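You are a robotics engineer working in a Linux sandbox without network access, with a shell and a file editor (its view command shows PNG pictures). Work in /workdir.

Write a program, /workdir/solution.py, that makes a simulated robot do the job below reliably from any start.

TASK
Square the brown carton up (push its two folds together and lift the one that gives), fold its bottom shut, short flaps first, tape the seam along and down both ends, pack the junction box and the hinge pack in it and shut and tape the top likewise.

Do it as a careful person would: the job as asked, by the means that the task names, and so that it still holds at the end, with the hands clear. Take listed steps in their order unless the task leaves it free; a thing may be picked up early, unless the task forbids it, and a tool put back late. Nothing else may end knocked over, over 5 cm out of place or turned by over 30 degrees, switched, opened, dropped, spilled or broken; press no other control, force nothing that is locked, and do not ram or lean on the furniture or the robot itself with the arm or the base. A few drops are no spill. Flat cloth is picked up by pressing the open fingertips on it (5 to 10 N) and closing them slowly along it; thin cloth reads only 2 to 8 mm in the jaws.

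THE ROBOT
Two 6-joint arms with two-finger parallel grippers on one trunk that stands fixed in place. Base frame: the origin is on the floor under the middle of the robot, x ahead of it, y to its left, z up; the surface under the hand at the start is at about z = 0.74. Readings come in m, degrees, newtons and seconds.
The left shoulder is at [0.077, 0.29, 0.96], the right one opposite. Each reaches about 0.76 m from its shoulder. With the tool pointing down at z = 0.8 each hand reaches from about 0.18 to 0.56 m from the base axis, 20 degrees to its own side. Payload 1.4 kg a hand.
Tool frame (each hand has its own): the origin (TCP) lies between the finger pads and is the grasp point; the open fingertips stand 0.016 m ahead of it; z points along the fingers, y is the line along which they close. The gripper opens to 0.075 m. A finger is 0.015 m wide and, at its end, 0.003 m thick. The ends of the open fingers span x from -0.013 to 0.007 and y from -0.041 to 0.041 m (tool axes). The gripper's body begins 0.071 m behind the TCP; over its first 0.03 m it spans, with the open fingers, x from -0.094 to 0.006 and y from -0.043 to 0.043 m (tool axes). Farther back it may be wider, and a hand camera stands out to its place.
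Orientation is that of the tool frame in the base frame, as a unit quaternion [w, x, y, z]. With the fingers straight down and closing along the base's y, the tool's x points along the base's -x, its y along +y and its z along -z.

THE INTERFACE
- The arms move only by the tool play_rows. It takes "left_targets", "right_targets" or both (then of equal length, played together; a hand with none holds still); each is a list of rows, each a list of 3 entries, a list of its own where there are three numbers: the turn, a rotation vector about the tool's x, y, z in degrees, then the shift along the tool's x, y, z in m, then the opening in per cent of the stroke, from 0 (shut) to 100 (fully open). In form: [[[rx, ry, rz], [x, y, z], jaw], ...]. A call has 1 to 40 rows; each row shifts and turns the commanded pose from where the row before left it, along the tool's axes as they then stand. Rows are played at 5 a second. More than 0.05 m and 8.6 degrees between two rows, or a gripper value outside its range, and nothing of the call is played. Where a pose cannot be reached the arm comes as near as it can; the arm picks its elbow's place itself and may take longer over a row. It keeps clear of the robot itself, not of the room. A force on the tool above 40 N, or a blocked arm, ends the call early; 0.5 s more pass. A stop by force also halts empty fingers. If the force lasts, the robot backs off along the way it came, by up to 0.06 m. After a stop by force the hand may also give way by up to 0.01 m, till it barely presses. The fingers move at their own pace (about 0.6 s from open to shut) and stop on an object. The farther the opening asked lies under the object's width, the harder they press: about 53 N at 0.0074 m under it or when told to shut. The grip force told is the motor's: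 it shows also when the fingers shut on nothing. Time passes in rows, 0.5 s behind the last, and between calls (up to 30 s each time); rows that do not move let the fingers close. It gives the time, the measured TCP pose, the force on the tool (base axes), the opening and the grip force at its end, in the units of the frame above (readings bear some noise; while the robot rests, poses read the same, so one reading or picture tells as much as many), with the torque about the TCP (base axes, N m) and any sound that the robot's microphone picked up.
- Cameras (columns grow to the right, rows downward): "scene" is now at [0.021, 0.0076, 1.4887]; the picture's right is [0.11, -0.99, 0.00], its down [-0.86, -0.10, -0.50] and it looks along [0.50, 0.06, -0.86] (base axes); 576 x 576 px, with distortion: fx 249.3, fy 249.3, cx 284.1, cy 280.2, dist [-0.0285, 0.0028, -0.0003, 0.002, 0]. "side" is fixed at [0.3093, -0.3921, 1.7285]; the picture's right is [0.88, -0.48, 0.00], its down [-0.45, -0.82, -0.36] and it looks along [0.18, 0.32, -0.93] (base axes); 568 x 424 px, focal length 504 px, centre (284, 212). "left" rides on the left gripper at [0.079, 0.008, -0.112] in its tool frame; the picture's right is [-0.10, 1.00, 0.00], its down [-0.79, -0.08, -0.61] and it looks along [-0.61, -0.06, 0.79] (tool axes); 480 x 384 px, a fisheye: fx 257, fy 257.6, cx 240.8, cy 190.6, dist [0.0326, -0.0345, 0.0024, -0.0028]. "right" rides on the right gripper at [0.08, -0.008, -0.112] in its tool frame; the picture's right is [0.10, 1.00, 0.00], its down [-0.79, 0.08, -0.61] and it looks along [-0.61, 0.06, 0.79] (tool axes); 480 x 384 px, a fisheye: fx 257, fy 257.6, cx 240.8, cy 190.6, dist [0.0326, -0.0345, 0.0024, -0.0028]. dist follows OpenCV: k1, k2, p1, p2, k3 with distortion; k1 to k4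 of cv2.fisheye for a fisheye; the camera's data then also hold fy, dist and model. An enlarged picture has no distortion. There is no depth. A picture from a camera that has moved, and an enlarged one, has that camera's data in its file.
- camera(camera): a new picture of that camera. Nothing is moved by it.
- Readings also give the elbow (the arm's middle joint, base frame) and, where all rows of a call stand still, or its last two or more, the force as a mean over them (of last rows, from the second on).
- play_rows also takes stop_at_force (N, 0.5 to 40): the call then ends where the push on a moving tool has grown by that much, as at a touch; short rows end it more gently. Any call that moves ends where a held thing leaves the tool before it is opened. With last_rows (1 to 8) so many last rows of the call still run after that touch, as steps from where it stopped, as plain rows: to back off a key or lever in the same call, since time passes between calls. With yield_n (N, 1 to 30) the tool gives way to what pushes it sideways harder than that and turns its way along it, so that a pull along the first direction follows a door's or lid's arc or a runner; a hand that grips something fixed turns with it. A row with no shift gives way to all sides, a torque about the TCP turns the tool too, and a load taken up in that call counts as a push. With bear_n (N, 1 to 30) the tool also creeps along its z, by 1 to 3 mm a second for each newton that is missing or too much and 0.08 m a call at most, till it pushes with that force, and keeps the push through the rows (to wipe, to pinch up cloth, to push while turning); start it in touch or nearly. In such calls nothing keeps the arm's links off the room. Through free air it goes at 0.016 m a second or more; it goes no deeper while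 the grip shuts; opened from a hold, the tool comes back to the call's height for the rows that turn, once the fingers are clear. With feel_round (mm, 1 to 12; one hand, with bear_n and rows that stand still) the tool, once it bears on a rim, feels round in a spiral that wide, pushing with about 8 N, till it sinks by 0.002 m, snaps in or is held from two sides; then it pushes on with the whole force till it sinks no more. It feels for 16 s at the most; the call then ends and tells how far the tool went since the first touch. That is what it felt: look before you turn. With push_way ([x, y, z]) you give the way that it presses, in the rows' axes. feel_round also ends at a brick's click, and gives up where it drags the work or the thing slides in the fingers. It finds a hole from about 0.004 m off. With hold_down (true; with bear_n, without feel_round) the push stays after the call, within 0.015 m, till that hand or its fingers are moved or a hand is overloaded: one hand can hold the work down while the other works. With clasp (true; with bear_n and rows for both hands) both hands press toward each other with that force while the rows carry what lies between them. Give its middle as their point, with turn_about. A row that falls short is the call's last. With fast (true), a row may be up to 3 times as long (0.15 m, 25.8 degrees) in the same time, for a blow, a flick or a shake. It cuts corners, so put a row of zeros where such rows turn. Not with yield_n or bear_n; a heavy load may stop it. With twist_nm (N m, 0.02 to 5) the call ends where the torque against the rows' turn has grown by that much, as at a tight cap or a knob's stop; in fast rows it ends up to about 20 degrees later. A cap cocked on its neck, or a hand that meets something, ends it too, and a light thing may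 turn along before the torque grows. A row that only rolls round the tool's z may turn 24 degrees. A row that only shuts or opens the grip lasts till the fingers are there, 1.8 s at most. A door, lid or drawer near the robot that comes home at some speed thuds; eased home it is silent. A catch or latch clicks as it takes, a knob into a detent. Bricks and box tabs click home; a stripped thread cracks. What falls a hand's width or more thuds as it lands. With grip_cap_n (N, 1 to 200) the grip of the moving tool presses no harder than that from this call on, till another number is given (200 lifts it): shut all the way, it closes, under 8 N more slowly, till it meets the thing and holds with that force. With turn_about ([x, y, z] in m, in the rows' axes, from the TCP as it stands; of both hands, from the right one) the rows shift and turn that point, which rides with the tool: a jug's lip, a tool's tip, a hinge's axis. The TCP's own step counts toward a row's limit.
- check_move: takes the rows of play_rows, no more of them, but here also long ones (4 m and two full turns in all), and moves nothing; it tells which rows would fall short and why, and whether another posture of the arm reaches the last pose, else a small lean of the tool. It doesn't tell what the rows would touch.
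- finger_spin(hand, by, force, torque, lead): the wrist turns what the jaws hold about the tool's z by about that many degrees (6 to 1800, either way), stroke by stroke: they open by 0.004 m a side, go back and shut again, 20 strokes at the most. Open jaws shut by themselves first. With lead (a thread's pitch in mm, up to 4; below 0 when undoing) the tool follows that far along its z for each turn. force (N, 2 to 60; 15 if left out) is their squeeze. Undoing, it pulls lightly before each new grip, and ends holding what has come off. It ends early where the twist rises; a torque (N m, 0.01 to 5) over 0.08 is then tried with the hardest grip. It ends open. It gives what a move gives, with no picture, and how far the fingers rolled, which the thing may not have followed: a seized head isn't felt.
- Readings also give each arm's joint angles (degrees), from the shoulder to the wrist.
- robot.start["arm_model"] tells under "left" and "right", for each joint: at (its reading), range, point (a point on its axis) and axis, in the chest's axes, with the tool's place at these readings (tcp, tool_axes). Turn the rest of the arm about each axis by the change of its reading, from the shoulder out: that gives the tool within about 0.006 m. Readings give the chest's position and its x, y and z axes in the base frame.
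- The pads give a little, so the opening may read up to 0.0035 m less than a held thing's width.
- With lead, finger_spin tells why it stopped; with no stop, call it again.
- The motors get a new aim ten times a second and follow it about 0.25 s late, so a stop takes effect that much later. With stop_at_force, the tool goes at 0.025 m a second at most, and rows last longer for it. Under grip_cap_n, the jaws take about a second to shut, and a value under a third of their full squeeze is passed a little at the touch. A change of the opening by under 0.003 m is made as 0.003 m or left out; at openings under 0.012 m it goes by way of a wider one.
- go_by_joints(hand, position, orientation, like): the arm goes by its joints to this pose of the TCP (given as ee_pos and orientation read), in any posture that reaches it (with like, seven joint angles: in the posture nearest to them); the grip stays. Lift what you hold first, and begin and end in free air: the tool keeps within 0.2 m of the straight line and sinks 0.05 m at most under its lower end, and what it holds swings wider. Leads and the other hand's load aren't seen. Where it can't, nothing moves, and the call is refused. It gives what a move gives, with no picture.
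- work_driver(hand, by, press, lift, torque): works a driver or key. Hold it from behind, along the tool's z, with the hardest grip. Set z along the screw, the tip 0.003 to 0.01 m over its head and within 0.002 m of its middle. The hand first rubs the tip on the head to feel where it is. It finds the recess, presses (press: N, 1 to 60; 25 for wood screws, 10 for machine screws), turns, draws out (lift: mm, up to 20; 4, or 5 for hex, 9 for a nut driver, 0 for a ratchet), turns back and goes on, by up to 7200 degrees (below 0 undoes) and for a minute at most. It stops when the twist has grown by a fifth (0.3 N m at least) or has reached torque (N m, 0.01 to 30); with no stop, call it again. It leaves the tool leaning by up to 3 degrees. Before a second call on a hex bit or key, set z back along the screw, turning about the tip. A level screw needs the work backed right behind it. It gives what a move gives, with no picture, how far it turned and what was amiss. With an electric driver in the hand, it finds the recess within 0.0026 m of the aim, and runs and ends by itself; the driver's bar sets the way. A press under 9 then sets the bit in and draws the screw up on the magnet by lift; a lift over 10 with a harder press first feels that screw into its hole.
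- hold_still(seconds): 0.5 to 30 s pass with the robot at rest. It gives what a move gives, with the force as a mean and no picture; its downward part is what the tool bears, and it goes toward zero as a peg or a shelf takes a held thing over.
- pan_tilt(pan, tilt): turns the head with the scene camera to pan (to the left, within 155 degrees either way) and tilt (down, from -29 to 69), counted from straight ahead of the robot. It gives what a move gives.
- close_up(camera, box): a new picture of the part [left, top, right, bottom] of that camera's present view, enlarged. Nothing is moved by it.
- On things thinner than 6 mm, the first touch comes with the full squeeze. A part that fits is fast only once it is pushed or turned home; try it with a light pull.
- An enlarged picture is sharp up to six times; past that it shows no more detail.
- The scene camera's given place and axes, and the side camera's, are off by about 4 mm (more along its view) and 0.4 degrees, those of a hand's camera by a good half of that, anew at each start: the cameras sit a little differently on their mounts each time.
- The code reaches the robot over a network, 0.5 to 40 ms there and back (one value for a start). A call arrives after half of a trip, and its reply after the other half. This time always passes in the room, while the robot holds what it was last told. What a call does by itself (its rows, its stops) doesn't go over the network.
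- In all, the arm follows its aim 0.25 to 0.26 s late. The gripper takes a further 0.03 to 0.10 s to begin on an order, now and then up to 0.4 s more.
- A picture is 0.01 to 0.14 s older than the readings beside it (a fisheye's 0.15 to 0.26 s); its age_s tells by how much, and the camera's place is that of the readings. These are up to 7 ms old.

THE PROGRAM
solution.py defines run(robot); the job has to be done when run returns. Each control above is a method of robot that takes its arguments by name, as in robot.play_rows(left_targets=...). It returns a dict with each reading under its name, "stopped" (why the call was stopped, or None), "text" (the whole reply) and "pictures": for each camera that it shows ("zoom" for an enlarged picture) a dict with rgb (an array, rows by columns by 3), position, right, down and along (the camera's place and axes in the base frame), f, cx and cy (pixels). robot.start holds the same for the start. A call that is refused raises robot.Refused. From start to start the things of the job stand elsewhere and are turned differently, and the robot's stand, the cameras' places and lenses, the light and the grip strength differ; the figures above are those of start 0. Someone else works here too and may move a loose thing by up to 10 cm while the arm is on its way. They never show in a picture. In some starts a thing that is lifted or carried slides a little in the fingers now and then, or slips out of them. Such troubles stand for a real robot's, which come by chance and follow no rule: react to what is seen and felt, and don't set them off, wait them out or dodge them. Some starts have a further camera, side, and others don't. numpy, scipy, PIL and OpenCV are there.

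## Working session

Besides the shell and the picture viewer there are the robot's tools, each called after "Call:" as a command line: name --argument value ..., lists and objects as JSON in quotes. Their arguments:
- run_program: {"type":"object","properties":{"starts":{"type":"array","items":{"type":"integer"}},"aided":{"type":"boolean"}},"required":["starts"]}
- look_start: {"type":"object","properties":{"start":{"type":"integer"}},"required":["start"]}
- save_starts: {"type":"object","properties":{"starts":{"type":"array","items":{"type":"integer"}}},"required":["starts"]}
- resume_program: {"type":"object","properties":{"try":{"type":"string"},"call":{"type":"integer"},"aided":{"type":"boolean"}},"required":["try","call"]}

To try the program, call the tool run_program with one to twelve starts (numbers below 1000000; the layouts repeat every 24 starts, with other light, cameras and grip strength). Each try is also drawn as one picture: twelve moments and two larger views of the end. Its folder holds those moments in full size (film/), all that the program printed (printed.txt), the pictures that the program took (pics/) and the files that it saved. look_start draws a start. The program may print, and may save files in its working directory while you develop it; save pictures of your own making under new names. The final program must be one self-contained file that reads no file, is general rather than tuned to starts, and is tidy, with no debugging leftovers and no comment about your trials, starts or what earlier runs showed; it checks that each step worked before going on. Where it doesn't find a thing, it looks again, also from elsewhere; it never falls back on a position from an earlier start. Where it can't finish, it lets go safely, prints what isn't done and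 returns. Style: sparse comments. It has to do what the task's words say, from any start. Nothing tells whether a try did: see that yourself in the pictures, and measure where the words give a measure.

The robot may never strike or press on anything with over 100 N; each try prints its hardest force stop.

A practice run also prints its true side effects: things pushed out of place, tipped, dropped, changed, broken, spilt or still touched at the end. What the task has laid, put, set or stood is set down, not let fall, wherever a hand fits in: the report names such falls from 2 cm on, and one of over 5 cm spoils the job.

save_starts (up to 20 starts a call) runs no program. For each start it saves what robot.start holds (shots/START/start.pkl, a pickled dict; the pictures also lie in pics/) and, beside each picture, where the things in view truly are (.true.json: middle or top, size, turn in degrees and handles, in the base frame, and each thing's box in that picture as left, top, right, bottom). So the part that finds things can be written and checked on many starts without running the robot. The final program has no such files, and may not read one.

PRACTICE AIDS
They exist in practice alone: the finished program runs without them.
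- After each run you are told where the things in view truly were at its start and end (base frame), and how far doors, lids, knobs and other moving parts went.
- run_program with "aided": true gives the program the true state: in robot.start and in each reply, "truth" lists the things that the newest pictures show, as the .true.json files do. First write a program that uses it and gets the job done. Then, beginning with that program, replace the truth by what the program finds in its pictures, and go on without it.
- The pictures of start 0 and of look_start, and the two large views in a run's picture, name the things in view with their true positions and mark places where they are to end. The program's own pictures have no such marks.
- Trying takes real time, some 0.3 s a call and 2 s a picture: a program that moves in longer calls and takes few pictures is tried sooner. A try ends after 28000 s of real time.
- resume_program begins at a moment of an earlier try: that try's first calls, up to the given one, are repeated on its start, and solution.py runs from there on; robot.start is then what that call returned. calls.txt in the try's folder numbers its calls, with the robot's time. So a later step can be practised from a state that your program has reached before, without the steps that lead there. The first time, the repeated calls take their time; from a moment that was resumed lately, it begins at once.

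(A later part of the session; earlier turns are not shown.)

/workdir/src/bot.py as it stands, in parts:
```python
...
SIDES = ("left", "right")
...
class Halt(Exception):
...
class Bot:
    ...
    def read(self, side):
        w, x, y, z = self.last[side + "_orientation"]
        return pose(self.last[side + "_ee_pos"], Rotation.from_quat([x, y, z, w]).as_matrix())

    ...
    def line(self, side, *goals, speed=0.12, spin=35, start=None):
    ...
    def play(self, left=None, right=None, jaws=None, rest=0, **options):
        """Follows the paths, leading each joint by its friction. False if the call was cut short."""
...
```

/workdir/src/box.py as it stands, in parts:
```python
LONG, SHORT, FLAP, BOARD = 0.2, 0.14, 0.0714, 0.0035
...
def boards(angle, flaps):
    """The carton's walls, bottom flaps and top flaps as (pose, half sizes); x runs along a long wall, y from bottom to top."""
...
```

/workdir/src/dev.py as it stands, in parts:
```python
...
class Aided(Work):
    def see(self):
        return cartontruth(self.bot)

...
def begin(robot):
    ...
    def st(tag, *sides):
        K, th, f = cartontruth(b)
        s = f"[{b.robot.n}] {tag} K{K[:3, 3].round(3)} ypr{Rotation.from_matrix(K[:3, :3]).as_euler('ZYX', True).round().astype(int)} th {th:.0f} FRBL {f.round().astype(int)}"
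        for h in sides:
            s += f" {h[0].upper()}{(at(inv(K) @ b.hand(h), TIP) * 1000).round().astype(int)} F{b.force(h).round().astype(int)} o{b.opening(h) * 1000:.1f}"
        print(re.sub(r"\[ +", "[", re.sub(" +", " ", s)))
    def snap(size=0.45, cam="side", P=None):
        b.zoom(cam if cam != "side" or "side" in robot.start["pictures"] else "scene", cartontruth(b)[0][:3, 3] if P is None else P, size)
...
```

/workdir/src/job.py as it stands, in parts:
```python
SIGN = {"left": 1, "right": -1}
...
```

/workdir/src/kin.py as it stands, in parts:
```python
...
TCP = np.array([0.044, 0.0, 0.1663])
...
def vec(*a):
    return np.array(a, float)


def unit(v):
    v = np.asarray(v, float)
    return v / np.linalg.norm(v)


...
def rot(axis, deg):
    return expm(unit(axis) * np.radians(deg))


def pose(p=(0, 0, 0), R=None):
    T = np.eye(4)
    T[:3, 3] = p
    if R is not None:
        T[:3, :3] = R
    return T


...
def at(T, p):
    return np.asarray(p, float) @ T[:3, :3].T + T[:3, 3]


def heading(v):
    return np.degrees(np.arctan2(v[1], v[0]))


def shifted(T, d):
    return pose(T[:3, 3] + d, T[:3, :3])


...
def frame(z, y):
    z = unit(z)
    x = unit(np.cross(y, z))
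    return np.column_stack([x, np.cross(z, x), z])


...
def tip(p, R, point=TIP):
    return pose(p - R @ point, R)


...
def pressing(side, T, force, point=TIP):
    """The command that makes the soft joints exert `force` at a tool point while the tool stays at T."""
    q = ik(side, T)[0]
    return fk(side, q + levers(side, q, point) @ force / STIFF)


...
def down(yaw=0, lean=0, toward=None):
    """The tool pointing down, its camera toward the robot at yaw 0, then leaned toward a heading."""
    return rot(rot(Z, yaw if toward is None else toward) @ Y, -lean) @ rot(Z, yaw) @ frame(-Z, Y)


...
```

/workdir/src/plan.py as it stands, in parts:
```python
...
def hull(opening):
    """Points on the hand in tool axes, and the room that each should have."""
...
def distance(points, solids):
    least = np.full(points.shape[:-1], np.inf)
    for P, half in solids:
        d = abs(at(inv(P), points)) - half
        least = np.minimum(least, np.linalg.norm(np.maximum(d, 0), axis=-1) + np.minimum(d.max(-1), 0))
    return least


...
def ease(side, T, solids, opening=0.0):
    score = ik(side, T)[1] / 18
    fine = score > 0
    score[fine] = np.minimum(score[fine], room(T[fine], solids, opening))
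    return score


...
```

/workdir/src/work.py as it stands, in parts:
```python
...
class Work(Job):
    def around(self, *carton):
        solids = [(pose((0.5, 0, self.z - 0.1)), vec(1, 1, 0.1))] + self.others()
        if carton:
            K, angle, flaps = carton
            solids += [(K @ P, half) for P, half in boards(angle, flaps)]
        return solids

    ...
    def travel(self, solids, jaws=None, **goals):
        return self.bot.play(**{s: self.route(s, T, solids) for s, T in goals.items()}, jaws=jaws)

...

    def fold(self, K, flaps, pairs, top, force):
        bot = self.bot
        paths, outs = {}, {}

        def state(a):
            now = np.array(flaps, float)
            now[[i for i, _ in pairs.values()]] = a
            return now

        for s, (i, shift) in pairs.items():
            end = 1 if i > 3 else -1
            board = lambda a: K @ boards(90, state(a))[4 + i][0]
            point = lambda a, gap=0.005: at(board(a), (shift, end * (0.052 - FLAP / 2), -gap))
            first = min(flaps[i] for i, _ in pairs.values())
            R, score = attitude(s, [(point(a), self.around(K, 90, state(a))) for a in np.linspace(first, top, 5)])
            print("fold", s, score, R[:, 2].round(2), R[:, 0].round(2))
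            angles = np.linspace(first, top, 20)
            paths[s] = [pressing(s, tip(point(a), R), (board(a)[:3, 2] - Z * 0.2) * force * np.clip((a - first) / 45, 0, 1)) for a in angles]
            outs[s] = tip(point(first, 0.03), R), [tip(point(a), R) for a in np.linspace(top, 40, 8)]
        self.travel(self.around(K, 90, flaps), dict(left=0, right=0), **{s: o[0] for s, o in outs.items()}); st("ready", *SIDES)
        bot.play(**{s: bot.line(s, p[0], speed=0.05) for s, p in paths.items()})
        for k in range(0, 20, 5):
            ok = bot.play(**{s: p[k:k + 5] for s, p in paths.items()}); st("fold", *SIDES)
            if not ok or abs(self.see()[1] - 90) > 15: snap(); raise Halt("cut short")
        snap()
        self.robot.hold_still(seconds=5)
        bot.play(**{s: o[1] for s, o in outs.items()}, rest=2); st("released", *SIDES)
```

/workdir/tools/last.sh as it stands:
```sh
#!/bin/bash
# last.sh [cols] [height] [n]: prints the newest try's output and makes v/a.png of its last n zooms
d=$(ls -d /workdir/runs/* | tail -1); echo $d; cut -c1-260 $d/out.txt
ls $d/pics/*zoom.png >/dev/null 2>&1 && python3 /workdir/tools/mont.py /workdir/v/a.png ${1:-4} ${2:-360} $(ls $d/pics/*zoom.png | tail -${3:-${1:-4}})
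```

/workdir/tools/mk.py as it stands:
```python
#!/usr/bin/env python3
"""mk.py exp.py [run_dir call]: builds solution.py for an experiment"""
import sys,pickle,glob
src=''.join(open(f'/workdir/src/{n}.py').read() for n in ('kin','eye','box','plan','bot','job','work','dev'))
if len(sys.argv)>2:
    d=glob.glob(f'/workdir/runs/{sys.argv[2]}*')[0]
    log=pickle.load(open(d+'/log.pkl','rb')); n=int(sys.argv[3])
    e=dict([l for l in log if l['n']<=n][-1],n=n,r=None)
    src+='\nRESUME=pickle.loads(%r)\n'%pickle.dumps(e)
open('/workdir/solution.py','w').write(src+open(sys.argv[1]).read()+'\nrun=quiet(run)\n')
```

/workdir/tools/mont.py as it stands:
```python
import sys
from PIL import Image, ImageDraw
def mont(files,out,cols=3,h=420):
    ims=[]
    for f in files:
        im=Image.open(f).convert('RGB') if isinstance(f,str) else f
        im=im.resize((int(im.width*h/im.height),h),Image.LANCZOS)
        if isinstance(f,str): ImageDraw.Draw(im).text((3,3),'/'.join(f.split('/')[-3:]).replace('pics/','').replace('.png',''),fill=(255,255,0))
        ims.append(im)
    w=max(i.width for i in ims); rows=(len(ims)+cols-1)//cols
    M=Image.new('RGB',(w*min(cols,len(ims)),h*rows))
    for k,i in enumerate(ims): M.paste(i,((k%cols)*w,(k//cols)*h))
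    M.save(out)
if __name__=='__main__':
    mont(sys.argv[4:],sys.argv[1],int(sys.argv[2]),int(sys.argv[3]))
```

Call:
resume_program --try "047_start10" --call 63 --aided true

```text
start 10: the program ran to its end; ended at 136 s after 7 calls; force stops 0; side effects: carton right is still touched; carton left is still touched; picture: runs/055_start10/film.png
truly, at the start (base frame, m): brown carton middle [0.485, -0.015, 0.75], turned -84.0 degrees; junction box middle [0.399, 0.188, 0.769], turned -84.0 degrees; brown carton inside top [0.446, -0.019, 0.822], turned -84.0 degrees; hinge pack middle [0.544, 0.283, 0.765], turned 23.0 degrees; brown carton right bottom flap middle [0.425, -0.192, 0.753], turned to -0.0 degrees (shut 90.0, open 0.0); red tape gun middle [0.555, -0.399, 0.777], turned 6.0 degrees; brown carton back bottom flap middle [0.418, -0.162, 0.759], turned to 0.0 degrees (shut 90.0, open 0.0); brown carton back wall middle [0.499, -0.154, 0.759], turned to 178.0 degrees (shut 90.0, open 0.0)
truly, at the end (base frame, m): brown carton middle [0.47, -0.005, 0.774], turned -77.0 degrees; junction box middle [0.392, 0.347, 0.769], turned -85.0 degrees; hinge pack middle [0.544, 0.283, 0.765], turned 23.0 degrees; brown carton right wall middle [0.495, -0.112, 0.869], turned to 66.8 degrees (shut 90.0, open 0.0); brown carton right bottom flap middle [0.42, -0.129, 0.869], turned to -0.0 degrees (shut 90.0, open 0.0); brown carton left wall middle [0.45, 0.081, 0.821], turned to 66.8 degrees (shut 90.0, open 0.0); brown carton left bottom flap middle [0.375, 0.063, 0.821], turned to 0.0 degrees (shut 90.0, open 0.0); brown carton right top flap middle [0.571, -0.093, 0.869], turned to 1.1 degrees (shut 90.0, open 0.0); brown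 carton left top flap middle [0.525, 0.099, 0.821], turned to -1.2 degrees (shut 90.0, open 0.0); brown carton back wall middle [0.475, -0.026, 0.916], turned to 113.2 degrees (shut 90.0, open 0.0); brown carton back bottom flap middle [0.396, -0.043, 0.92], turned to -7.0 degrees (shut 90.0, open 0.0); brown carton back top flap middle [0.554, -0.007, 0.917], turned to -1.0 degrees (shut 90.0, open 0.0); brown carton front bottom flap middle [0.391, -0.023, 0.775], turned to 1.3 degrees (shut 90.0, open 0.0); red tape gun middle [0.555, -0.399, 0.777], turned 6.0 degrees; leaflet middle [0.829, -0.04, 0.881], turned -84.0 degrees
truly, parts that move: brown carton right bottom flap turns from 90 (shut) to 0 (open) degrees: -0 at the start, -0 to -0 on the way, -0 at the end; brown carton back bottom flap turns from 90 (shut) to 0 (open) degrees: 0 at the start, -7 to 0 on the way, -7 at the end; brown carton back wall turns from 90 (shut) to 0 (open) degrees: 178 at the start, 89.6 to 178 on the way, 113.2 at the end; brown carton left wall turns from 90 (shut) to 0 (open) degrees: 90.4 at the start, 66.8 to 90.4 on the way, 66.8 at the end; brown carton left bottom flap turns from 90 (shut) to 0 (open) degrees: 0 at the start, 0 to 0 on the way, 0 at the end; brown carton left top flap turns from 90 (shut) to 0 (open) degrees: -1.2 at the start, -1.2 to -1.2 on the way, -1.2 at the end; brown carton right wall turns from 90 (shut) to 0 (open) degrees: 90.4 at the start, 66.8 to 90.4 on the way, 66.8 at the end; brown carton right top flap turns from 90 (shut) to 0 (open) degrees: 1.1 at the start, 1.1 to 1.1 on the way, 1.1 at the end
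```

```bash
cd /workdir && tools/last.sh 3 400 3
```

```text
/workdir/runs/055_start10
grip left 0.4220000367013185 (np.int64(3), np.int64(33))
grip right 0.5538011657465022 (np.int64(3), np.int64(34))
[64] beside K[0.479 -0.017 0.822] ypr[-80 0 0] th 90 FRBL [1 0 -7 0 1 1 -1 -1] L[-129 -2 0] F[0 0 2] o49.3 R[127 -3 -7] F[0 -2 1] o49.0
[65] touch K[0.481 -0.016 0.822] ypr[-80 0 0] th 90 FRBL [1 0 -7 0 1 1 -1 -1] L[-104 0 4] F[-2 1 3] o49.3 R[107 -2 -1] F[0 -1 2] o49.3
[66] clasp K[0.481 -0.016 0.822] ypr[-80 0 0] th 90 FRBL [1 0 -7 0 1 1 -1 -1] L[-102 -1 5] F[-2 7 -1] o49.3 R[105 -3 -1] F[2 -8 2] o49.3
[68] way K[0.468 0.011 0.844] ypr[-77 -14 0] th 68 FRBL [1 0 -7 0 1 1 -1 -1] L[-52 3 53] F[0 3 0] o49.3 R[134 -8 -7] F[1 -3 -2] o49.3
Traceback (most recent call last):
  File "solution.py", line 787, in run
    fn(robot)
    ~~^^^^^^^
  File "solution.py", line 870, in run
    j.carry(K,f,pose((0.45,-0.04,0),rot(Z,-90)@rot(X,-90)))
    ~~~~~~~^^^^^^^^^^^^^^^^^^^^^^^^^^^^^^^^^^^^^^^^^^^^^^^^
  File "solution.py", line 626, in carry
    if np.linalg.norm((self.see()[0] - way[:-1][k:k + 6][-1])[:3, 3]) > 0.04: snap(); raise Halt("lost")
                                                                                      ^^^^^^^^^^^^^^^^^^
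<run_path>.Halt: lost
```

View /workdir/v/a.png

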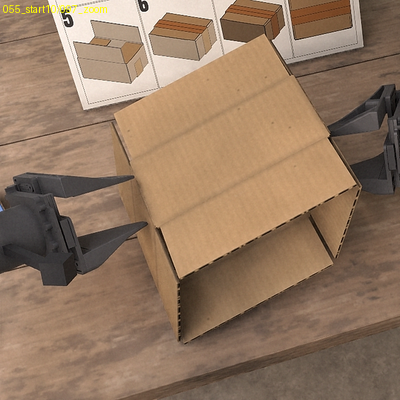

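```bash
cd /workdir && cat > exp/e33.py <<'E'

def run(robot):
    b,j=begin(robot)
    K,th,f=j.see(); yaw=heading(K[:3,0]); W=K[:3,2]
    def P(s,a,force=0,gap=0.004,th=90):
        i=dict(left=3,right=1)[s]; now=f.copy(); now[i]=a
        B=K@shifted(boards(th,now)[4+i][0],X*0.07*(np.cos(np.radians(th0))-np.cos(np.radians(th))))
        p=at(B,(0.022*SIGN[s],FLAP/2-np.interp(a,(0,135),(0.052,0.042)),-gap))
        R=rot(W,-SIGN[s]*np.interp(a,(0,60,135),(45,30,10)))@down(yaw+90,8)
        return pressing(s,tip(p,R),unit(B[:3,2]-0.2*Z)*force)
    th0=th
    j.travel(j.around(K,th,f),dict(left=0,right=0),**{s:P(s,0,0,0.03,th) for s in SIDES}); st("ready",*SIDES)
    b.play(**{s:[P(s,0,0,g,th) for g in np.linspace(0.03,0.003,6)] for s in SIDES}); st("touch",*SIDES)
    b.play(**{s:[P(s,a,a/6,0.003,np.interp(a,(3,10),(th,91))) for a in range(11)] for s in SIDES},rest=1); st("sq",*SIDES)
    for lo,hi in ((10,30),(30,60),(60,90),(90,115),(115,135)):
        ok=b.play(**{s:[P(s,a,np.interp(a,(10,60),(1.7,3.5))) for a in range(lo,hi+1,5)] for s in SIDES},rest=1); st(f"a{hi}",*SIDES)
        if not ok or abs(j.see()[1]-90)>15: snap(); return
    snap()
    b.robot.hold_still(seconds=5)
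    b.play(**{s:[P(s,a) for a in range(135,55,-8)] for s in SIDES},rest=2); st("rel",*SIDES)
    b.play(**{s:[P(s,a) for a in range(55,30,-8)] for s in SIDES},rest=20); st("rel",*SIDES)
    snap()
E
python3 tools/mk.py exp/e33.py 050 84
```

```text
(no output)
```

Call:
resume_program --try "050_start10" --call 84 --aided true

```text
start 10: the program ran to its end; ended at 180 s after 6 calls; force stops 0; side effects: carton left bottom is still touched; carton front bottom is still touched; picture: runs/056_start10/film.png
truly, at the start (base frame, m): brown carton middle [0.485, -0.015, 0.75], turned -84.0 degrees; junction box middle [0.399, 0.188, 0.769], turned -84.0 degrees; brown carton inside top [0.446, -0.019, 0.822], turned -84.0 degrees; hinge pack middle [0.544, 0.283, 0.765], turned 23.0 degrees; brown carton right bottom flap middle [0.425, -0.192, 0.753], turned to -0.0 degrees (shut 90.0, open 0.0); red tape gun middle [0.555, -0.399, 0.777], turned 6.0 degrees; brown carton back bottom flap middle [0.418, -0.162, 0.759], turned to 0.0 degrees (shut 90.0, open 0.0); brown carton back wall middle [0.499, -0.154, 0.759], turned to 178.0 degrees (shut 90.0, open 0.0)
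truly, at the end (base frame, m): brown carton middle [0.389, -0.059, 0.865], turned -72.0 degrees; junction box middle [0.392, 0.347, 0.769], turned -85.0 degrees; brown carton inside top [0.457, -0.037, 0.904], turned -72.0 degrees; hinge pack middle [0.544, 0.283, 0.765], turned 23.0 degrees; brown carton left bottom flap middle [0.428, 0.019, 0.942], turned to 4.8 degrees (shut 90.0, open 0.0); brown carton front bottom flap middle [0.389, -0.059, 0.946], turned to -0.1 degrees (shut 90.0, open 0.0); brown carton right bottom flap middle [0.489, -0.171, 0.942], turned to 0.5 degrees (shut 90.0, open 0.0); brown carton left wall middle [0.428, 0.022, 0.865], turned to 58.6 degrees (shut 90.0, open 0.0); brown carton right wall middle [0.49, -0.172, 0.865], turned to 58.6 degrees (shut 90.0, open 0.0); brown carton back bottom flap middle [0.531, -0.09, 0.946], turned to -4.2 degrees (shut 90.0, open 0.0); brown carton back wall middle [0.529, -0.09, 0.865], turned to 121.4 degrees (shut 90.0, open 0.0); brown carton left top flap middle [0.429, 0.023, 0.787], turned to -1.2 degrees (shut 90.0, open 0.0); brown carton right top flap middle [0.49, -0.171, 0.787], turned to 1.1 degrees (shut 90.0, open 0.0); brown carton front top flap middle [0.389, -0.059, 0.784], turned to 0.7 degrees (shut 90.0, open 0.0); brown carton back top flap middle [0.528, -0.09, 0.784], turned to 0.6 degrees (shut 90.0, open 0.0); red tape gun middle [0.555, -0.399, 0.777], turned 6.0 degrees
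truly, parts that move: brown carton right bottom flap turns from 90 (shut) to 0 (open) degrees: -0 at the start, -4.2 to 4.1 on the way, 0.5 at the end; brown carton back bottom flap turns from 90 (shut) to 0 (open) degrees: 0 at the start, -4.2 to 0 on the way, -4.2 at the end; brown carton back wall turns from 90 (shut) to 0 (open) degrees: 178 at the start, 100.5 to 178 on the way, 121.4 at the end; brown carton front bottom flap turns from 90 (shut) to 0 (open) degrees: 1.3 at the start, -0.1 to 1.3 on the way, -0.1 at the end; brown carton right wall turns from 90 (shut) to 0 (open) degrees: 76.6 at the start, 58.6 to 79.5 on the way, 58.6 at the end; brown carton left bottom flap turns from 90 (shut) to 0 (open) degrees: 0 at the start, 0 to 6.5 on the way, 4.8 at the end; brown carton left wall turns from 90 (shut) to 0 (open) degrees: 76.6 at the start, 58.6 to 79.5 on the way, 58.6 at the end; brown carton front top flap turns from 90 (shut) to 0 (open) degrees: 1.3 at the start, 0.7 to 1.3 on the way, 0.7 at the end
```

```bash
cd /workdir && tools/last.sh 3 400 3
```

```text
/workdir/runs/056_start10
[85] ready K[0.441 -0.048 0.865] ypr[-97 0 -90] th 79 FRBL [1 0 -4 0 1 1 1 -1] L[-123 -92 -21] F[-5 0 -1] o0.0 R[142 -89 -32] F[0 -2 1] o0.0
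[86] touch K[0.441 -0.049 0.865] ypr[-97 0 -90] th 79 FRBL [1 0 -4 0 1 1 1 -1] L[-96 -90 -22] F[5 -2 1] o0.0 R[113 -93 -22] F[-2 1 0] o0.0
[87] sq K[0.441 -0.051 0.865] ypr[-93 0 -90] th 79 FRBL [1 4 -4 6 1 1 1 -1] L[-87 -91 -16] F[-3 2 0] o0.0 R[105 -91 -31] F[-2 -2 0] o0.0
[88] a30 K[0.457 -0.037 0.865] ypr[-72 0 -90] th 59 FRBL [0 0 -4 5 1 1 1 -1] L[-66 -85 -15] F[-4 2 -1] o0.0 R[80 -85 -80] F[-4 -2 0] o0.0
```

View /workdir/v/a.png

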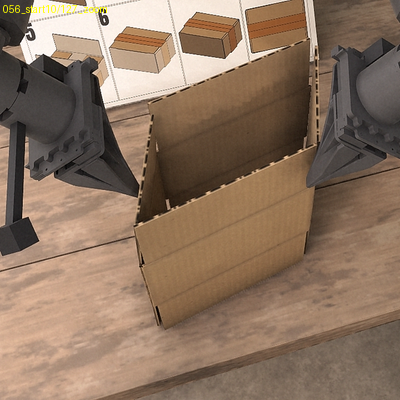

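```bash
cd /workdir && python3 - <<'E'
s=open('exp/e33.py').read()
s=s.replace("return pressing(s,tip(p,R),unit(B[:3,2]-0.2*Z)*force)","pt=vec(0,SIGN[s]*0.017,0.016)\n        return pressing(s,tip(p,R,pt),unit(B[:3,2]-0.2*Z)*force,pt)")
s=s.replace("(45,30,10)","(15,25,15)")
s=s.replace("dict(left=0,right=0),**{s:P(s,0,0,0.03,th) for s in SIDES}); st(\"ready\",*SIDES)","dict(left=45,right=45),**{s:shifted(P(s,0,0,0.015,th),Z*0.045) for s in SIDES})\n    b.play(**{s:b.line(s,P(s,0,0,0.015,th),speed=0.05) for s in SIDES}); st(\"ready\",*SIDES)")
s=s.replace("np.linspace(0.03,0.003,6)","np.linspace(0.015,0.002,4)").replace("np.interp(a,(3,10),(th,91))","th").replace("gap=0.004,th=90","gap=0.002,th=82")
open('exp/e33.py','w').write(s)
E
python3 tools/mk.py exp/e33.py 050 84
```

```text
(no output)
```

Call:
resume_program --try "050_start10" --call 84 --aided true

```text
start 10: the program ran to its end; ended at 202 s after 15 calls; force stops 0; side effects: none; picture: runs/057_start10/film.png
truly, at the start (base frame, m): brown carton middle [0.485, -0.015, 0.75], turned -84.0 degrees; junction box middle [0.399, 0.188, 0.769], turned -84.0 degrees; brown carton inside top [0.446, -0.019, 0.822], turned -84.0 degrees; hinge pack middle [0.544, 0.283, 0.765], turned 23.0 degrees; brown carton right bottom flap middle [0.425, -0.192, 0.753], turned to -0.0 degrees (shut 90.0, open 0.0); red tape gun middle [0.555, -0.399, 0.777], turned 6.0 degrees; brown carton back bottom flap middle [0.418, -0.162, 0.759], turned to 0.0 degrees (shut 90.0, open 0.0); brown carton back wall middle [0.499, -0.154, 0.759], turned to 178.0 degrees (shut 90.0, open 0.0)
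truly, at the end (base frame, m): brown carton middle [0.368, -0.044, 0.865], turned -96.0 degrees; junction box middle [0.392, 0.347, 0.769], turned -85.0 degrees; brown carton inside top [0.439, -0.052, 0.904], turned -96.0 degrees; hinge pack middle [0.544, 0.283, 0.765], turned 23.0 degrees; brown carton right bottom flap middle [0.433, -0.121, 0.907], turned to 89.7 degrees (shut 90.0, open 0.0); brown carton left bottom flap middle [0.445, 0.012, 0.914], turned to 78.7 degrees (shut 90.0, open 0.0); brown carton front bottom flap middle [0.367, -0.044, 0.946], turned to -1.5 degrees (shut 90.0, open 0.0); brown carton right wall middle [0.428, -0.156, 0.865], turned to 87.2 degrees (shut 90.0, open 0.0); brown carton left wall middle [0.45, 0.046, 0.865], turned to 87.2 degrees (shut 90.0, open 0.0); brown carton back bottom flap middle [0.514, -0.066, 0.946], turned to -6.2 degrees (shut 90.0, open 0.0); brown carton back wall middle [0.51, -0.066, 0.865], turned to 92.8 degrees (shut 90.0, open 0.0); brown carton right top flap middle [0.428, -0.155, 0.787], turned to 1.1 degrees (shut 90.0, open 0.0); brown carton left top flap middle [0.45, 0.047, 0.787], turned to -1.2 degrees (shut 90.0, open 0.0); brown carton front top flap middle [0.368, -0.044, 0.784], turned to 0.8 degrees (shut 90.0, open 0.0); brown carton back top flap middle [0.51, -0.066, 0.784], turned to 0.6 degrees (shut 90.0, open 0.0); red tape gun middle [0.555, -0.399, 0.777], turned 6.0 degrees
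truly, parts that move: brown carton right bottom flap turns from 90 (shut) to 0 (open) degrees: -0 at the start, -0 to 152 on the way, 89.7 at the end; brown carton back bottom flap turns from 90 (shut) to 0 (open) degrees: 0 at the start, -8.8 to 0 on the way, -6.2 at the end; brown carton back wall turns from 90 (shut) to 0 (open) degrees: 178 at the start, 92.7 to 178 on the way, 92.8 at the end; brown carton front bottom flap turns from 90 (shut) to 0 (open) degrees: 1.3 at the start, -4.3 to 1.3 on the way, -1.5 at the end; brown carton right wall turns from 90 (shut) to 0 (open) degrees: 79.4 at the start, 79.4 to 87.3 on the way, 87.2 at the end; brown carton left bottom flap turns from 90 (shut) to 0 (open) degrees: 0 at the start, 0 to 133.9 on the way, 78.7 at the end; brown carton right top flap turns from 90 (shut) to 0 (open) degrees: 1.1 at the start, 1.1 to 1.1 on the way, 1.1 at the end; brown carton front top flap turns from 90 (shut) to 0 (open) degrees: 1.2 at the start, 0.2 to 1.2 on the way, 0.8 at the end
```

```bash
cd /workdir && tools/last.sh 3 400 3
```

```text
/workdir/runs/057_start10
!! limit left -2.2 [-28.  45. -58.  90.  11. -23.]
[86] ready K[0.441 -0.048 0.865] ypr[-97 0 -90] th 79 FRBL [1 0 -4 0 1 1 1 -1] L[-89 -91 -22] F[6 -4 2] o33.9 R[111 -94 -26] F[3 2 2] o33.6
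[87] touch K[0.441 -0.048 0.865] ypr[-97 0 -90] th 79 FRBL [1 0 -4 0 1 1 1 -1] L[-78 -97 -20] F[-4 2 -2] o33.9 R[95 -99 -19] F[-2 -2 -1] o33.6
[88] sq K[0.441 -0.048 0.865] ypr[-97 0 -90] th 80 FRBL [1 5 -4 6 1 1 1 -1] L[-72 -93 -23] F[5 0 1] o34.2 R[88 -100 -19] F[-4 -3 0] o33.9
[89] a30 K[0.44 -0.05 0.865] ypr[-97 0 -90] th 80 FRBL [1 16 -4 12 1 1 1 -1] L[-67 -89 -23] F[6 2 5] o34.2 R[80 -91 -18] F[0 -5 5] o33.9
[90] a60 K[0.44 -0.05 0.865] ypr[-97 0 -90] th 80 FRBL [-4 51 -9 37 1 1 1 -1] L[-53 -80 -25] F[4 2 9] o34.2 R[62 -76 -16] F[1 -4 10] o33.6
[91] a90 K[0.442 -0.051 0.865] ypr[-96 0 -90] th 87 FRBL [-2 83 -6 79 0 1 1 -1] L[-42 -56 -24] F[1 3 8] o33.9 R[49 -56 -18] F[-1 -2 9] o33.3
[92] a115 K[0.441 -0.051 0.865] ypr[-96 0 -90] th 87 FRBL [-2 126 -6 114 1 1 1 -1] L[-45 -33 -23] F[-2 2 6] o33.9 R[54 -30 -18] F[1 1 6] o33.3
[93] a135 K[0.441 -0.051 0.865] ypr[-96 0 -90] th 87 FRBL [-2 149 -6 132 1 1 0 -1] L[-53 -22 -21] F[1 -2 6] o33.6 R[65 -19 -17] F[1 2 5] o33.3
[97] rel K[0.439 -0.052 0.865] ypr[-96 0 -90] th 87 FRBL [-2 90 -6 79 1 1 1 -1] L[-41 -65 -28] F[0 0 -2] o33.9 R[53 -67 -17] F[0 0 -2] o33.6
[98] rel K[0.439 -0.052 0.865] ypr[-96 0 -90] th 87 FRBL [-2 90 -6 79 1 1 1 -1] L[-58 -94 -25] F[-5 2 -2] o33.9 R[70 -86 -19] F[0 0 -2] o33.6
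```

View /workdir/v/a.png

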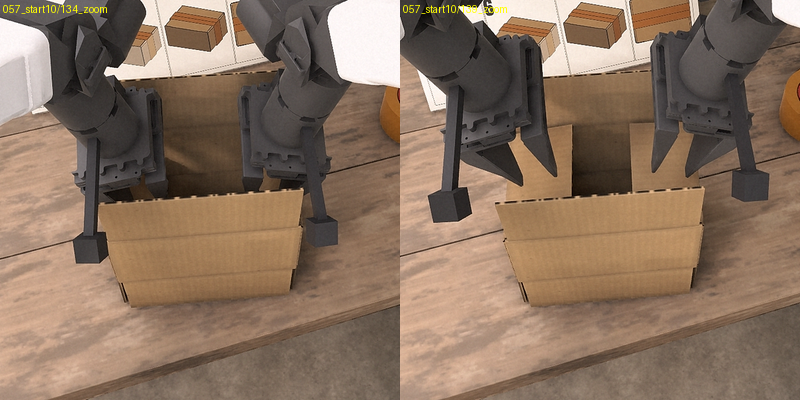

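```bash
cd /workdir && python3 - <<'E'
s=open('src/plan.py').read()
s=s.rstrip('\n')+'''


def body(T, opening=0.0):
    """The hand as solids."""
    parts = (((-0.012, 0, -0.002), (0.018, opening / 2 + 0.008, 0.016)), ((-0.034, 0, -0.038), (0.04, opening / 2 + 0.02, 0.02)),
             ((-0.044, 0, -0.08), (0.05, max(0.043, opening / 2 + 0.026), 0.022)), ((-0.044, 0, -0.15), (0.034, 0.036, 0.05)), ((0.045, 0, -0.122), (0.055, 0.018, 0.016)))
    return [(T @ pose(p), vec(*half)) for p, half in parts]


def pair(paths, scores, opening=0.0, tries=40):
    """The best left and right path, with the hands clear of each other."""
    left, right = (np.argsort(-scores[s])[:tries * k] for s, k in (("left", 1), ("right", 8)))
    points = hull(opening)[0] @ np.swapaxes(paths["right"][right][..., :3, :3], -1, -2) + paths["right"][right][..., None, :3, 3]
    best = -np.inf, None
    for i in left:
        if scores["left"][i] <= best[0]:
            break
        gap = np.min([distance(points[:, k], body(T, opening)).min(-1) for k, T in enumerate(paths["left"][i])], 0)
        score = np.minimum(np.minimum(scores["right"][right], gap / 0.02), scores["left"][i])
        if score.max() > best[0]:
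            best = score.max(), dict(left=i, right=right[score.argmax()])
    return best


'''
open('src/plan.py','w').write(s)
s=open('src/work.py').read()
b=s.index("    def fold(")
s=s[:b]+'''    def fold(self, K, angle, flaps, first, top, force):
        """Folds two opposite flaps in, each with the pad of a hand that straddles it."""
        bot, opening, end = self.bot, 0.028, 1 if first > 3 else -1
        start = min(flaps[first], flaps[first + 2])
        stations = np.linspace(start, top, 4)

        def bent(a):
            now = np.array(flaps, float)
            now[[first, first + 2]] = a
            return now

        def hand(i, style, a, gap=0.002):
            shift, lean, tilt, flip = style
            shape = boards(angle, bent(a))
            W, B = (K @ shape[i % 4][0])[:3, :3], K @ shape[4 + i][0]
            R = rot(np.cross(W[:, 2], Z), lean + np.interp(a, (0, 60, 150), (0, 5, -6))) @ rot(W[:, 2], tilt) @ frame(-Z, flip * W[:, 2])
            point = vec(0, -flip * opening / 2, 0.016)
            return tip(at(B, (shift * (1 if i == first else -1), end * (0.047 - FLAP / 2), -gap)), R, point), point, B[:3, 2]

        best = -np.inf,
        for shift in (0, -0.022, 0.022):
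            styles = [(shift, lean, tilt, flip) for lean in range(-25, 40, 10) for tilt in range(-64, 70, 8) for flip in (1, -1)]
            for share in (dict(left=first, right=first + 2), dict(left=first + 2, right=first)):
                paths = {s: np.array([[hand(i, style, a)[0] for a in stations] for style in styles]) for s, i in share.items()}
                scores = {s: np.min([ease(s, paths[s][:, k], self.around(K, angle, bent(a), but=i), opening) for k, a in enumerate(stations)], 0).clip(None, 1)
                          - [abs(style[1] - 15) / 200 + abs(style[2]) / 600 for style in styles] for s, i in share.items()}
                score, picks = pair(paths, scores, opening)
                if score > best[0]:
                    best = score, {s: (i, styles[picks[s]]) for s, i in share.items()}
        print("fold", best)
        plan = best[1]

        def sweep(angles, force):
            return {s: [pressing(s, T, unit(n - 0.2 * Z) * force * np.clip((a - start) / 50, 0, 1), point)
                        for a in angles for T, point, n in [hand(*plan[s], a)]] for s in SIDES}

        ready = {s: hand(*plan[s], start, 0.012)[0] for s in SIDES}
        self.travel(self.around(K, angle, flaps), dict(left=37, right=37), **{s: T @ pose(-Z * 0.05) for s, T in ready.items()})
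        bot.play(**{s: bot.line(s, T, hand(*plan[s], start)[0], speed=0.05) for s, T in ready.items()}); st("ready", *SIDES)
        for lo, hi in zip(stations, stations[1:]):
            ok = bot.play(**sweep(np.linspace(lo, hi, 9), force), rest=1); st("fold", *SIDES)
            if not ok or abs(self.see()[1] - 90) > 15: snap(); raise Halt("cut short")
        snap()
        self.robot.hold_still(seconds=5)
        bot.play(**sweep(np.linspace(top, 0.55 * top, 8), 0))
        bot.play(**{s: bot.line(s, shifted(bot.cmd[s] @ pose(-Z * 0.04), Z * 0.02)) for s in SIDES}); st("released", *SIDES)


'''
s=s.replace("def around(self, *carton):","def around(self, *carton, but=None):").replace("for P, half in boards(angle, flaps)]\n        return solids","for n, (P, half) in enumerate(boards(angle, flaps)) if n - 4 != but]\n        return solids")
open('src/work.py','w').write(s)
E
cat > exp/e34.py <<'E'

def run(robot):
    b,j=begin(robot)
    j.fold(*j.see(),0,95,5)
    snap()
E
python3 tools/mk.py exp/e34.py 057 98; cat exp/e12.py exp/e13.py
```

```text
def run(robot):
    b=Dev(robot)
    G=gunframe(b); yaw=b.truth["red tape gun"]["yaw"]; print(b.truth["red tape gun"])
    R=down(yaw,10,yaw); p=at(G,[-0.005,0,0])
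    b.play(left=b.swing("left",pose([0.3,0.3,0.95],down(0))),right=b.swing("right",pose(p+Z*0.1,R)))
    b.zoom("right",at(G,[0.13,0,0]),0.3)
    b.go("right",pose(p,R),speed=0.06); b.show("at","right")
    b.grip("right",0,grip_cap_n=5); b.show("grip","right")
    R0=down(yaw)
    for h in (0.05,0.1,0.15,0.2,0.27):
        b.go("right",pose(p+Z*h-X*h*0.15,R0),speed=0.06); b.show(f"h{h}","right"); print(b.truth["red tape gun"],"red tape gun" in b.fresh)
    b.grip("right",0,grip_cap_n=200); b.show("grip","right"); print(b.last["right_finger_force"])
    b.zoom("right",at(b.read("right"),[0,0,0.15]),0.35)
    b.zoom("scene",at(b.read("right"),[0,0,0.1]),0.4)
    T=pose([0.40,-0.25,0.98],down(0,50,70)@rot(Z,0))
    T[:3,:3]=rot(Z,70)@frame(vec(*arc(1,40))[[0,0,1]]*[1,0,-1],Z)
    b.go("right",T); b.show("over","right"); print(b.truth["red tape gun"])
    b.zoom("right",at(b.read("right"),[0,0,0.15]),0.35)
    b.zoom("scene",at(b.read("right"),[0,0,0.15]),0.3)
    b.zoom("side",at(b.read("right"),[0,0,0.15]),0.3)

def run(robot):
    b=Dev(robot)
    C,yaw=flat(b); U,V=C[:3,0],C[:3,1]
    ROL=vec(0,-0.0335,0.25); GROL=vec(0.2345,-0.0335,0)
    b.load["right"]=(3.0,vec(0,0.015,0.125))
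    def GR(h,a): 
        x=vec(np.cos(np.radians(a)),0,-np.sin(np.radians(a))); y=vec(-x[2],0,x[0])
        return rot(Z,h)@np.column_stack([x,y,np.cross(x,y)])
    H=[pose([0,0,0.015],np.array([[0, 0, -1], [0, 1, 0], [1, 0, 0.0]]))]
    T=lambda p,h,a: tip(p,GR(h,a),GROL)@inv(H[0])
    def st(tag):
        b.show(tag,"right"); G=guntruth(b); C=flat(b)[0]
        print("   roller",at(inv(C)@G,GROL).round(3),"head",np.degrees(np.arctan2(G[0,2],-G[1,2])).round(),"alpha",np.degrees(-np.arcsin(G[2,0])).round(),"tilt",b.truth["red tape gun"]["tilt"])
    def stroke(p,h,a,L,F):
        d=-rot(Z,h)@X
        b.go("right",T(p+Z*0.05,h,a),rest=2); st("over")
        H[0]=inv(b.cmd["right"])@guntruth(b); print(H[0].round(3))
        b.go("right",T(p+Z*0.03,h,a),rest=2); st("over")
        H[0]=inv(b.cmd["right"])@guntruth(b)
        b.go("right",T(p,h,a),speed=0.05); st("touch")
        pr=lambda s: pressing("right",T(p+d*s,h,a),-Z*F,at(H[0],GROL))
        b.go("right",pr(0),speed=0.05,rest=4); st("press")
        b.play(right=[pr(s) for s in np.arange(0.01,L,0.01)]); st("end")
        b.zoom("scene",p+d*L/2,0.25)
        b.go("right",T(p+d*L+Z*0.06,h,a)); st("up")
        b.zoom("side",p+d*L/2,0.25)
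    stroke(at(C,[0.06,0.03,0.024]),62,50,0.1,12)
    C=flat(b)[0]
    stroke(at(C,[0.04,-0.112,0.024]),80,45,0.1,10)
    C=flat(b)[0]
    stroke(at(C,[-0.03,0.04,0.022]),15,55,0.09,10)
```

Call:
resume_program --try "057_start10" --call 98 --aided true

```text
start 10: the program ran to its end; ended at 247 s after 11 calls; force stops 0; side effects: none; picture: runs/058_start10/film.png
truly, at the start (base frame, m): brown carton middle [0.485, -0.015, 0.75], turned -84.0 degrees; junction box middle [0.399, 0.188, 0.769], turned -84.0 degrees; brown carton inside top [0.446, -0.019, 0.822], turned -84.0 degrees; hinge pack middle [0.544, 0.283, 0.765], turned 23.0 degrees; brown carton right bottom flap middle [0.425, -0.192, 0.753], turned to -0.0 degrees (shut 90.0, open 0.0); red tape gun middle [0.555, -0.399, 0.777], turned 6.0 degrees; brown carton back bottom flap middle [0.418, -0.162, 0.759], turned to 0.0 degrees (shut 90.0, open 0.0); brown carton back wall middle [0.499, -0.154, 0.759], turned to 178.0 degrees (shut 90.0, open 0.0)
truly, at the end (base frame, m): brown carton middle [0.349, -0.03, 0.892], turned -114.0 degrees; junction box middle [0.392, 0.347, 0.769], turned -85.0 degrees; brown carton inside top [0.417, -0.06, 0.926], turned -114.0 degrees; hinge pack middle [0.544, 0.283, 0.765], turned 23.0 degrees; brown carton back bottom flap middle [0.481, -0.093, 0.961], turned to 6.3 degrees (shut 90.0, open 0.0); brown carton front bottom flap middle [0.359, -0.036, 0.973], turned to 7.3 degrees (shut 90.0, open 0.0); brown carton left bottom flap middle [0.443, -0.001, 0.936], turned to 78.9 degrees (shut 90.0, open 0.0); brown carton back wall middle [0.479, -0.09, 0.88], turned to 91.6 degrees (shut 90.0, open 0.0); brown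 carton right bottom flap middle [0.391, -0.123, 0.927], turned to 89.6 degrees (shut 90.0, open 0.0); brown carton left wall middle [0.455, 0.033, 0.888], turned to 88.4 degrees (shut 90.0, open 0.0); brown carton right wall middle [0.373, -0.153, 0.884], turned to 88.4 degrees (shut 90.0, open 0.0); brown carton back top flap middle [0.47, -0.084, 0.799], turned to 5.1 degrees (shut 90.0, open 0.0); brown carton front top flap middle [0.341, -0.024, 0.812], turned to -4.2 degrees (shut 90.0, open 0.0); brown carton left top flap middle [0.45, 0.038, 0.811], turned to -1.2 degrees (shut 90.0, open 0.0); brown carton right top flap middle [0.368, -0.148, 0.807], turned to 1.1 degrees (shut 90.0, open 0.0); red tape gun middle [0.555, -0.399, 0.777], turned 6.0 degrees
truly, parts that move: brown carton right bottom flap turns from 90 (shut) to 0 (open) degrees: -0 at the start, -0 to 152 on the way, 89.6 at the end; brown carton back bottom flap turns from 90 (shut) to 0 (open) degrees: 0 at the start, -8.8 to 21.1 on the way, 6.3 at the end; brown carton back wall turns from 90 (shut) to 0 (open) degrees: 178 at the start, 87.9 to 178 on the way, 91.6 at the end; brown carton front bottom flap turns from 90 (shut) to 0 (open) degrees: 1.3 at the start, -4.3 to 24.5 on the way, 7.3 at the end; brown carton right wall turns from 90 (shut) to 0 (open) degrees: 79.4 at the start, 79.4 to 92.1 on the way, 88.4 at the end; brown carton left bottom flap turns from 90 (shut) to 0 (open) degrees: 0 at the start, 0 to 133.9 on the way, 78.9 at the end; brown carton right top flap turns from 90 (shut) to 0 (open) degrees: 1.1 at the start, 1.1 to 1.1 on the way, 1.1 at the end; brown carton front top flap turns from 90 (shut) to 0 (open) degrees: 1.2 at the start, -16.6 to 1.2 on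 the way, -4.2 at the end
```

```bash
cd /workdir && tools/last.sh 3 400 3
```

```text
/workdir/runs/058_start10
fold (np.float64(0.20556244695051454), {'left': (0, (-0.022, 25, -24, 1)), 'right': (2, (-0.022, 25, -64, 1))})
!! limit right -3.3 [  7.  58. -59.  87. -67. -59.]
[100] ready K[0.434 -0.056 0.865] ypr[-96 0 -90] th 92 FRBL [1 90 -4 79 0 1 0 -1] L[-29 -96 -63] F[-3 1 -1] o28.2 R[-20 -95 72] F[6 -1 2] o27.5
[101] fold K[0.432 -0.057 0.865] ypr[-97 0 -90] th 92 FRBL [15 90 3 79 0 1 0 -1] L[-28 -98 -44] F[-10 3 3] o28.5 R[-19 -93 64] F[12 -1 3] o28.2
[102] fold K[0.435 -0.057 0.865] ypr[-97 0 -90] th 91 FRBL [24 90 9 79 -2 1 2 -1] L[-28 -91 -38] F[-11 4 18] o28.2 R[-18 -91 60] F[12 -4 10] o28.2
[103] fold K[0.449 -0.058 0.863] ypr[-97 0 -90] th 90 FRBL [22 90 15 80 -13 1 13 -1] L[-24 -83 -43] F[-10 6 19] o28.2 R[-17 -89 57] F[8 -4 15] o28.2
!! stopped stopped in row 3 (left hand): the held thing left the tool; the commanded pose is now the measured one
[108] released K[0.415 -0.058 0.886] ypr[-114 1 -95] th 88 FRBL [7 90 6 79 -4 1 5 -1] L[-30 -92 -52] F[-1 0 0] o26.9 R[-10 -95 63] F[0 0 0] o28.2
```

View /workdir/v/a.png

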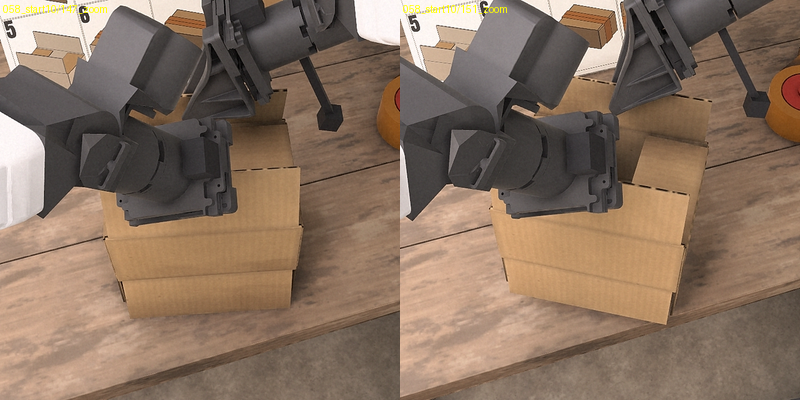

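```bash
cd /workdir && sed -i 's/unit(n - 0.2 \* Z) \* force \* np.clip((a - start) \/ 50, 0, 1), point)/unit(n - 0.1 * Z) * force * np.interp(a - start, (0, 15, 60), (0, 0.7, 1)), point)/' src/work.py && cat > exp/e34.py <<'E'

def run(robot):
    b,j=begin(robot)
    j.fold(*j.see(),1,152,5)
    if min(j.see()[2][[1,3]])<86: return
    j.fold(*j.see(),0,92,7)
    snap()
E
python3 tools/mk.py exp/e34.py 057 98
```

```text
(no output)
```

Call:
resume_program --try "057_start10" --call 98 --aided true

```text
start 10: the program ran to its end; ended at 212 s after 5 calls; force stops 0; side effects: none; picture: runs/059_start10/film.png
truly, at the start (base frame, m): brown carton middle [0.485, -0.015, 0.75], turned -84.0 degrees; junction box middle [0.399, 0.188, 0.769], turned -84.0 degrees; brown carton inside top [0.446, -0.019, 0.822], turned -84.0 degrees; hinge pack middle [0.544, 0.283, 0.765], turned 23.0 degrees; brown carton right bottom flap middle [0.425, -0.192, 0.753], turned to -0.0 degrees (shut 90.0, open 0.0); red tape gun middle [0.555, -0.399, 0.777], turned 6.0 degrees; brown carton back bottom flap middle [0.418, -0.162, 0.759], turned to 0.0 degrees (shut 90.0, open 0.0); brown carton back wall middle [0.499, -0.154, 0.759], turned to 178.0 degrees (shut 90.0, open 0.0)
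truly, at the end (base frame, m): brown carton middle [0.368, -0.044, 0.865], turned -96.0 degrees; junction box middle [0.392, 0.347, 0.769], turned -85.0 degrees; brown carton inside top [0.439, -0.052, 0.904], turned -96.0 degrees; hinge pack middle [0.544, 0.283, 0.765], turned 23.0 degrees; brown carton left bottom flap middle [0.445, 0.012, 0.914], turned to 78.7 degrees (shut 90.0, open 0.0); brown carton right bottom flap middle [0.433, -0.121, 0.907], turned to 89.7 degrees (shut 90.0, open 0.0); brown carton front bottom flap middle [0.367, -0.044, 0.946], turned to -1.5 degrees (shut 90.0, open 0.0); brown carton right wall middle [0.428, -0.156, 0.865], turned to 87.2 degrees (shut 90.0, open 0.0); brown carton left wall middle [0.45, 0.046, 0.865], turned to 87.2 degrees (shut 90.0, open 0.0); brown carton back bottom flap middle [0.514, -0.066, 0.946], turned to -6.2 degrees (shut 90.0, open 0.0); brown carton back wall middle [0.51, -0.066, 0.865], turned to 92.8 degrees (shut 90.0, open 0.0); brown carton right top flap middle [0.428, -0.155, 0.787], turned to 1.1 degrees (shut 90.0, open 0.0); brown carton left top flap middle [0.45, 0.047, 0.787], turned to -1.2 degrees (shut 90.0, open 0.0); brown carton front top flap middle [0.368, -0.044, 0.784], turned to 0.8 degrees (shut 90.0, open 0.0); brown carton back top flap middle [0.51, -0.066, 0.784], turned to 0.6 degrees (shut 90.0, open 0.0); red tape gun middle [0.555, -0.399, 0.777], turned 6.0 degrees
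truly, parts that move: brown carton right bottom flap turns from 90 (shut) to 0 (open) degrees: -0 at the start, -0 to 89.7 on the way, 89.7 at the end; brown carton back bottom flap turns from 90 (shut) to 0 (open) degrees: 0 at the start, -6.2 to 0 on the way, -6.2 at the end; brown carton back wall turns from 90 (shut) to 0 (open) degrees: 178 at the start, 92.8 to 178 on the way, 92.8 at the end; brown carton left bottom flap turns from 90 (shut) to 0 (open) degrees: 78.7 at the start, 78.7 to 78.7 on the way, 78.7 at the end; brown carton front bottom flap turns from 90 (shut) to 0 (open) degrees: -1.5 at the start, -1.5 to -1.5 on the way, -1.5 at the end; brown carton right wall turns from 90 (shut) to 0 (open) degrees: 87.2 at the start, 87.2 to 87.2 on the way, 87.2 at the end; brown carton left wall turns from 90 (shut) to 0 (open) degrees: 87.2 at the start, 87.2 to 87.2 on the way, 87.2 at the end; brown carton right top flap turns from 90 (shut) to 0 (open) degrees: 1.1 at the start, 1.1 to 1.1 on the way, 1.1 at the end
```

```bash
cd /workdir && tools/last.sh 3 400 3
```

```text
/workdir/runs/059_start10
fold (np.float64(0.35947307303483966), {'left': (3, (-0.022, 5, 16, -1)), 'right': (1, (-0.022, 5, -16, 1))})
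   >> 100 ['right hand out of reach, approached as far as the arm can: row 7 (row 7: the arm would meet the other arm; short by 0.004 m and 0.0 degrees)']
!! stopped row 7 (row 7: the arm would meet the other arm; short by 0.004 m and 0.0 degrees)
[100] ready K[0.439 -0.052 0.865] ypr[-96 0 -90] th 87 FRBL [-2 90 -6 79 1 1 1 -1] L[-40 -62 -24] F[-1 0 2] o28.2 R[51 -61 -19] F[0 0 2] o27.5
   >> 101 ['right hand out of reach, approached as far as the arm can: row 1 (row 1: the arm would meet the other arm; short by 0.005 m and 0.0 degrees)']
!! stopped row 1 (row 1: the arm would meet the other arm; short by 0.005 m and 0.0 degrees)
[101] fold K[0.439 -0.052 0.865] ypr[-96 0 -90] th 87 FRBL [-2 90 -6 79 1 1 1 -1] L[-39 -61 -22] F[0 0 0] o28.2 R[51 -61 -19] F[0 0 1] o27.5
Traceback (most recent call last):
  File "solution.py", line 828, in run
    fn(robot)
    ~~^^^^^^^
  File "solution.py", line 910, in run
    j.fold(*j.see(),1,152,5)
    ~~~~~~^^^^^^^^^^^^^^^^^^
  File "solution.py", line 726, in fold
    if not ok or abs(self.see()[1] - 90) > 15: snap(); raise Halt("cut short")
                                                       ^^^^^^^^^^^^^^^^^^^^^^^
<run_path>.Halt: cut short
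```

View /workdir/v/a.png

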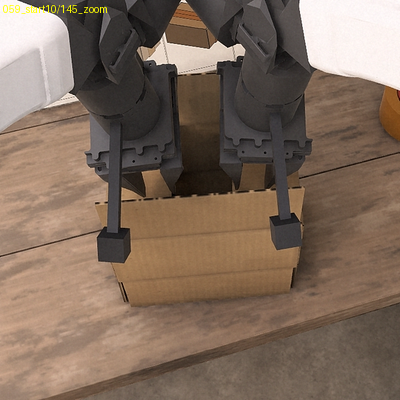

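```bash
cd /workdir && python3 - <<'E'
s=open('src/plan.py').read()
s=s.replace('''        score = np.minimum(np.minimum(scores["right"][right], gap / 0.02), scores["left"][i])''','''        wrists = np.linalg.norm((paths["right"][right] - paths["left"][i]) @ np.r_[-TCP, 1], axis=-1).min(-1) - 0.145
        score = np.minimum(np.minimum(scores["right"][right], np.minimum(gap, wrists) / 0.02), scores["left"][i])''')
open('src/plan.py','w').write(s)
s=open('src/work.py').read()
s=s.replace("np.interp(a, (0, 60, 150), (0, 5, -6))","np.interp(a, (0, 60, 100, 150), (-5, 5, 3, -10))").replace("for lean in range(-25, 40, 10)","for lean in range(-20, 40, 10)").replace("abs(style[1] - 15)","abs(style[1] - 20)")
open('src/work.py','w').write(s)
E
python3 tools/mk.py exp/e34.py 057 98
```

```text
(no output)
```

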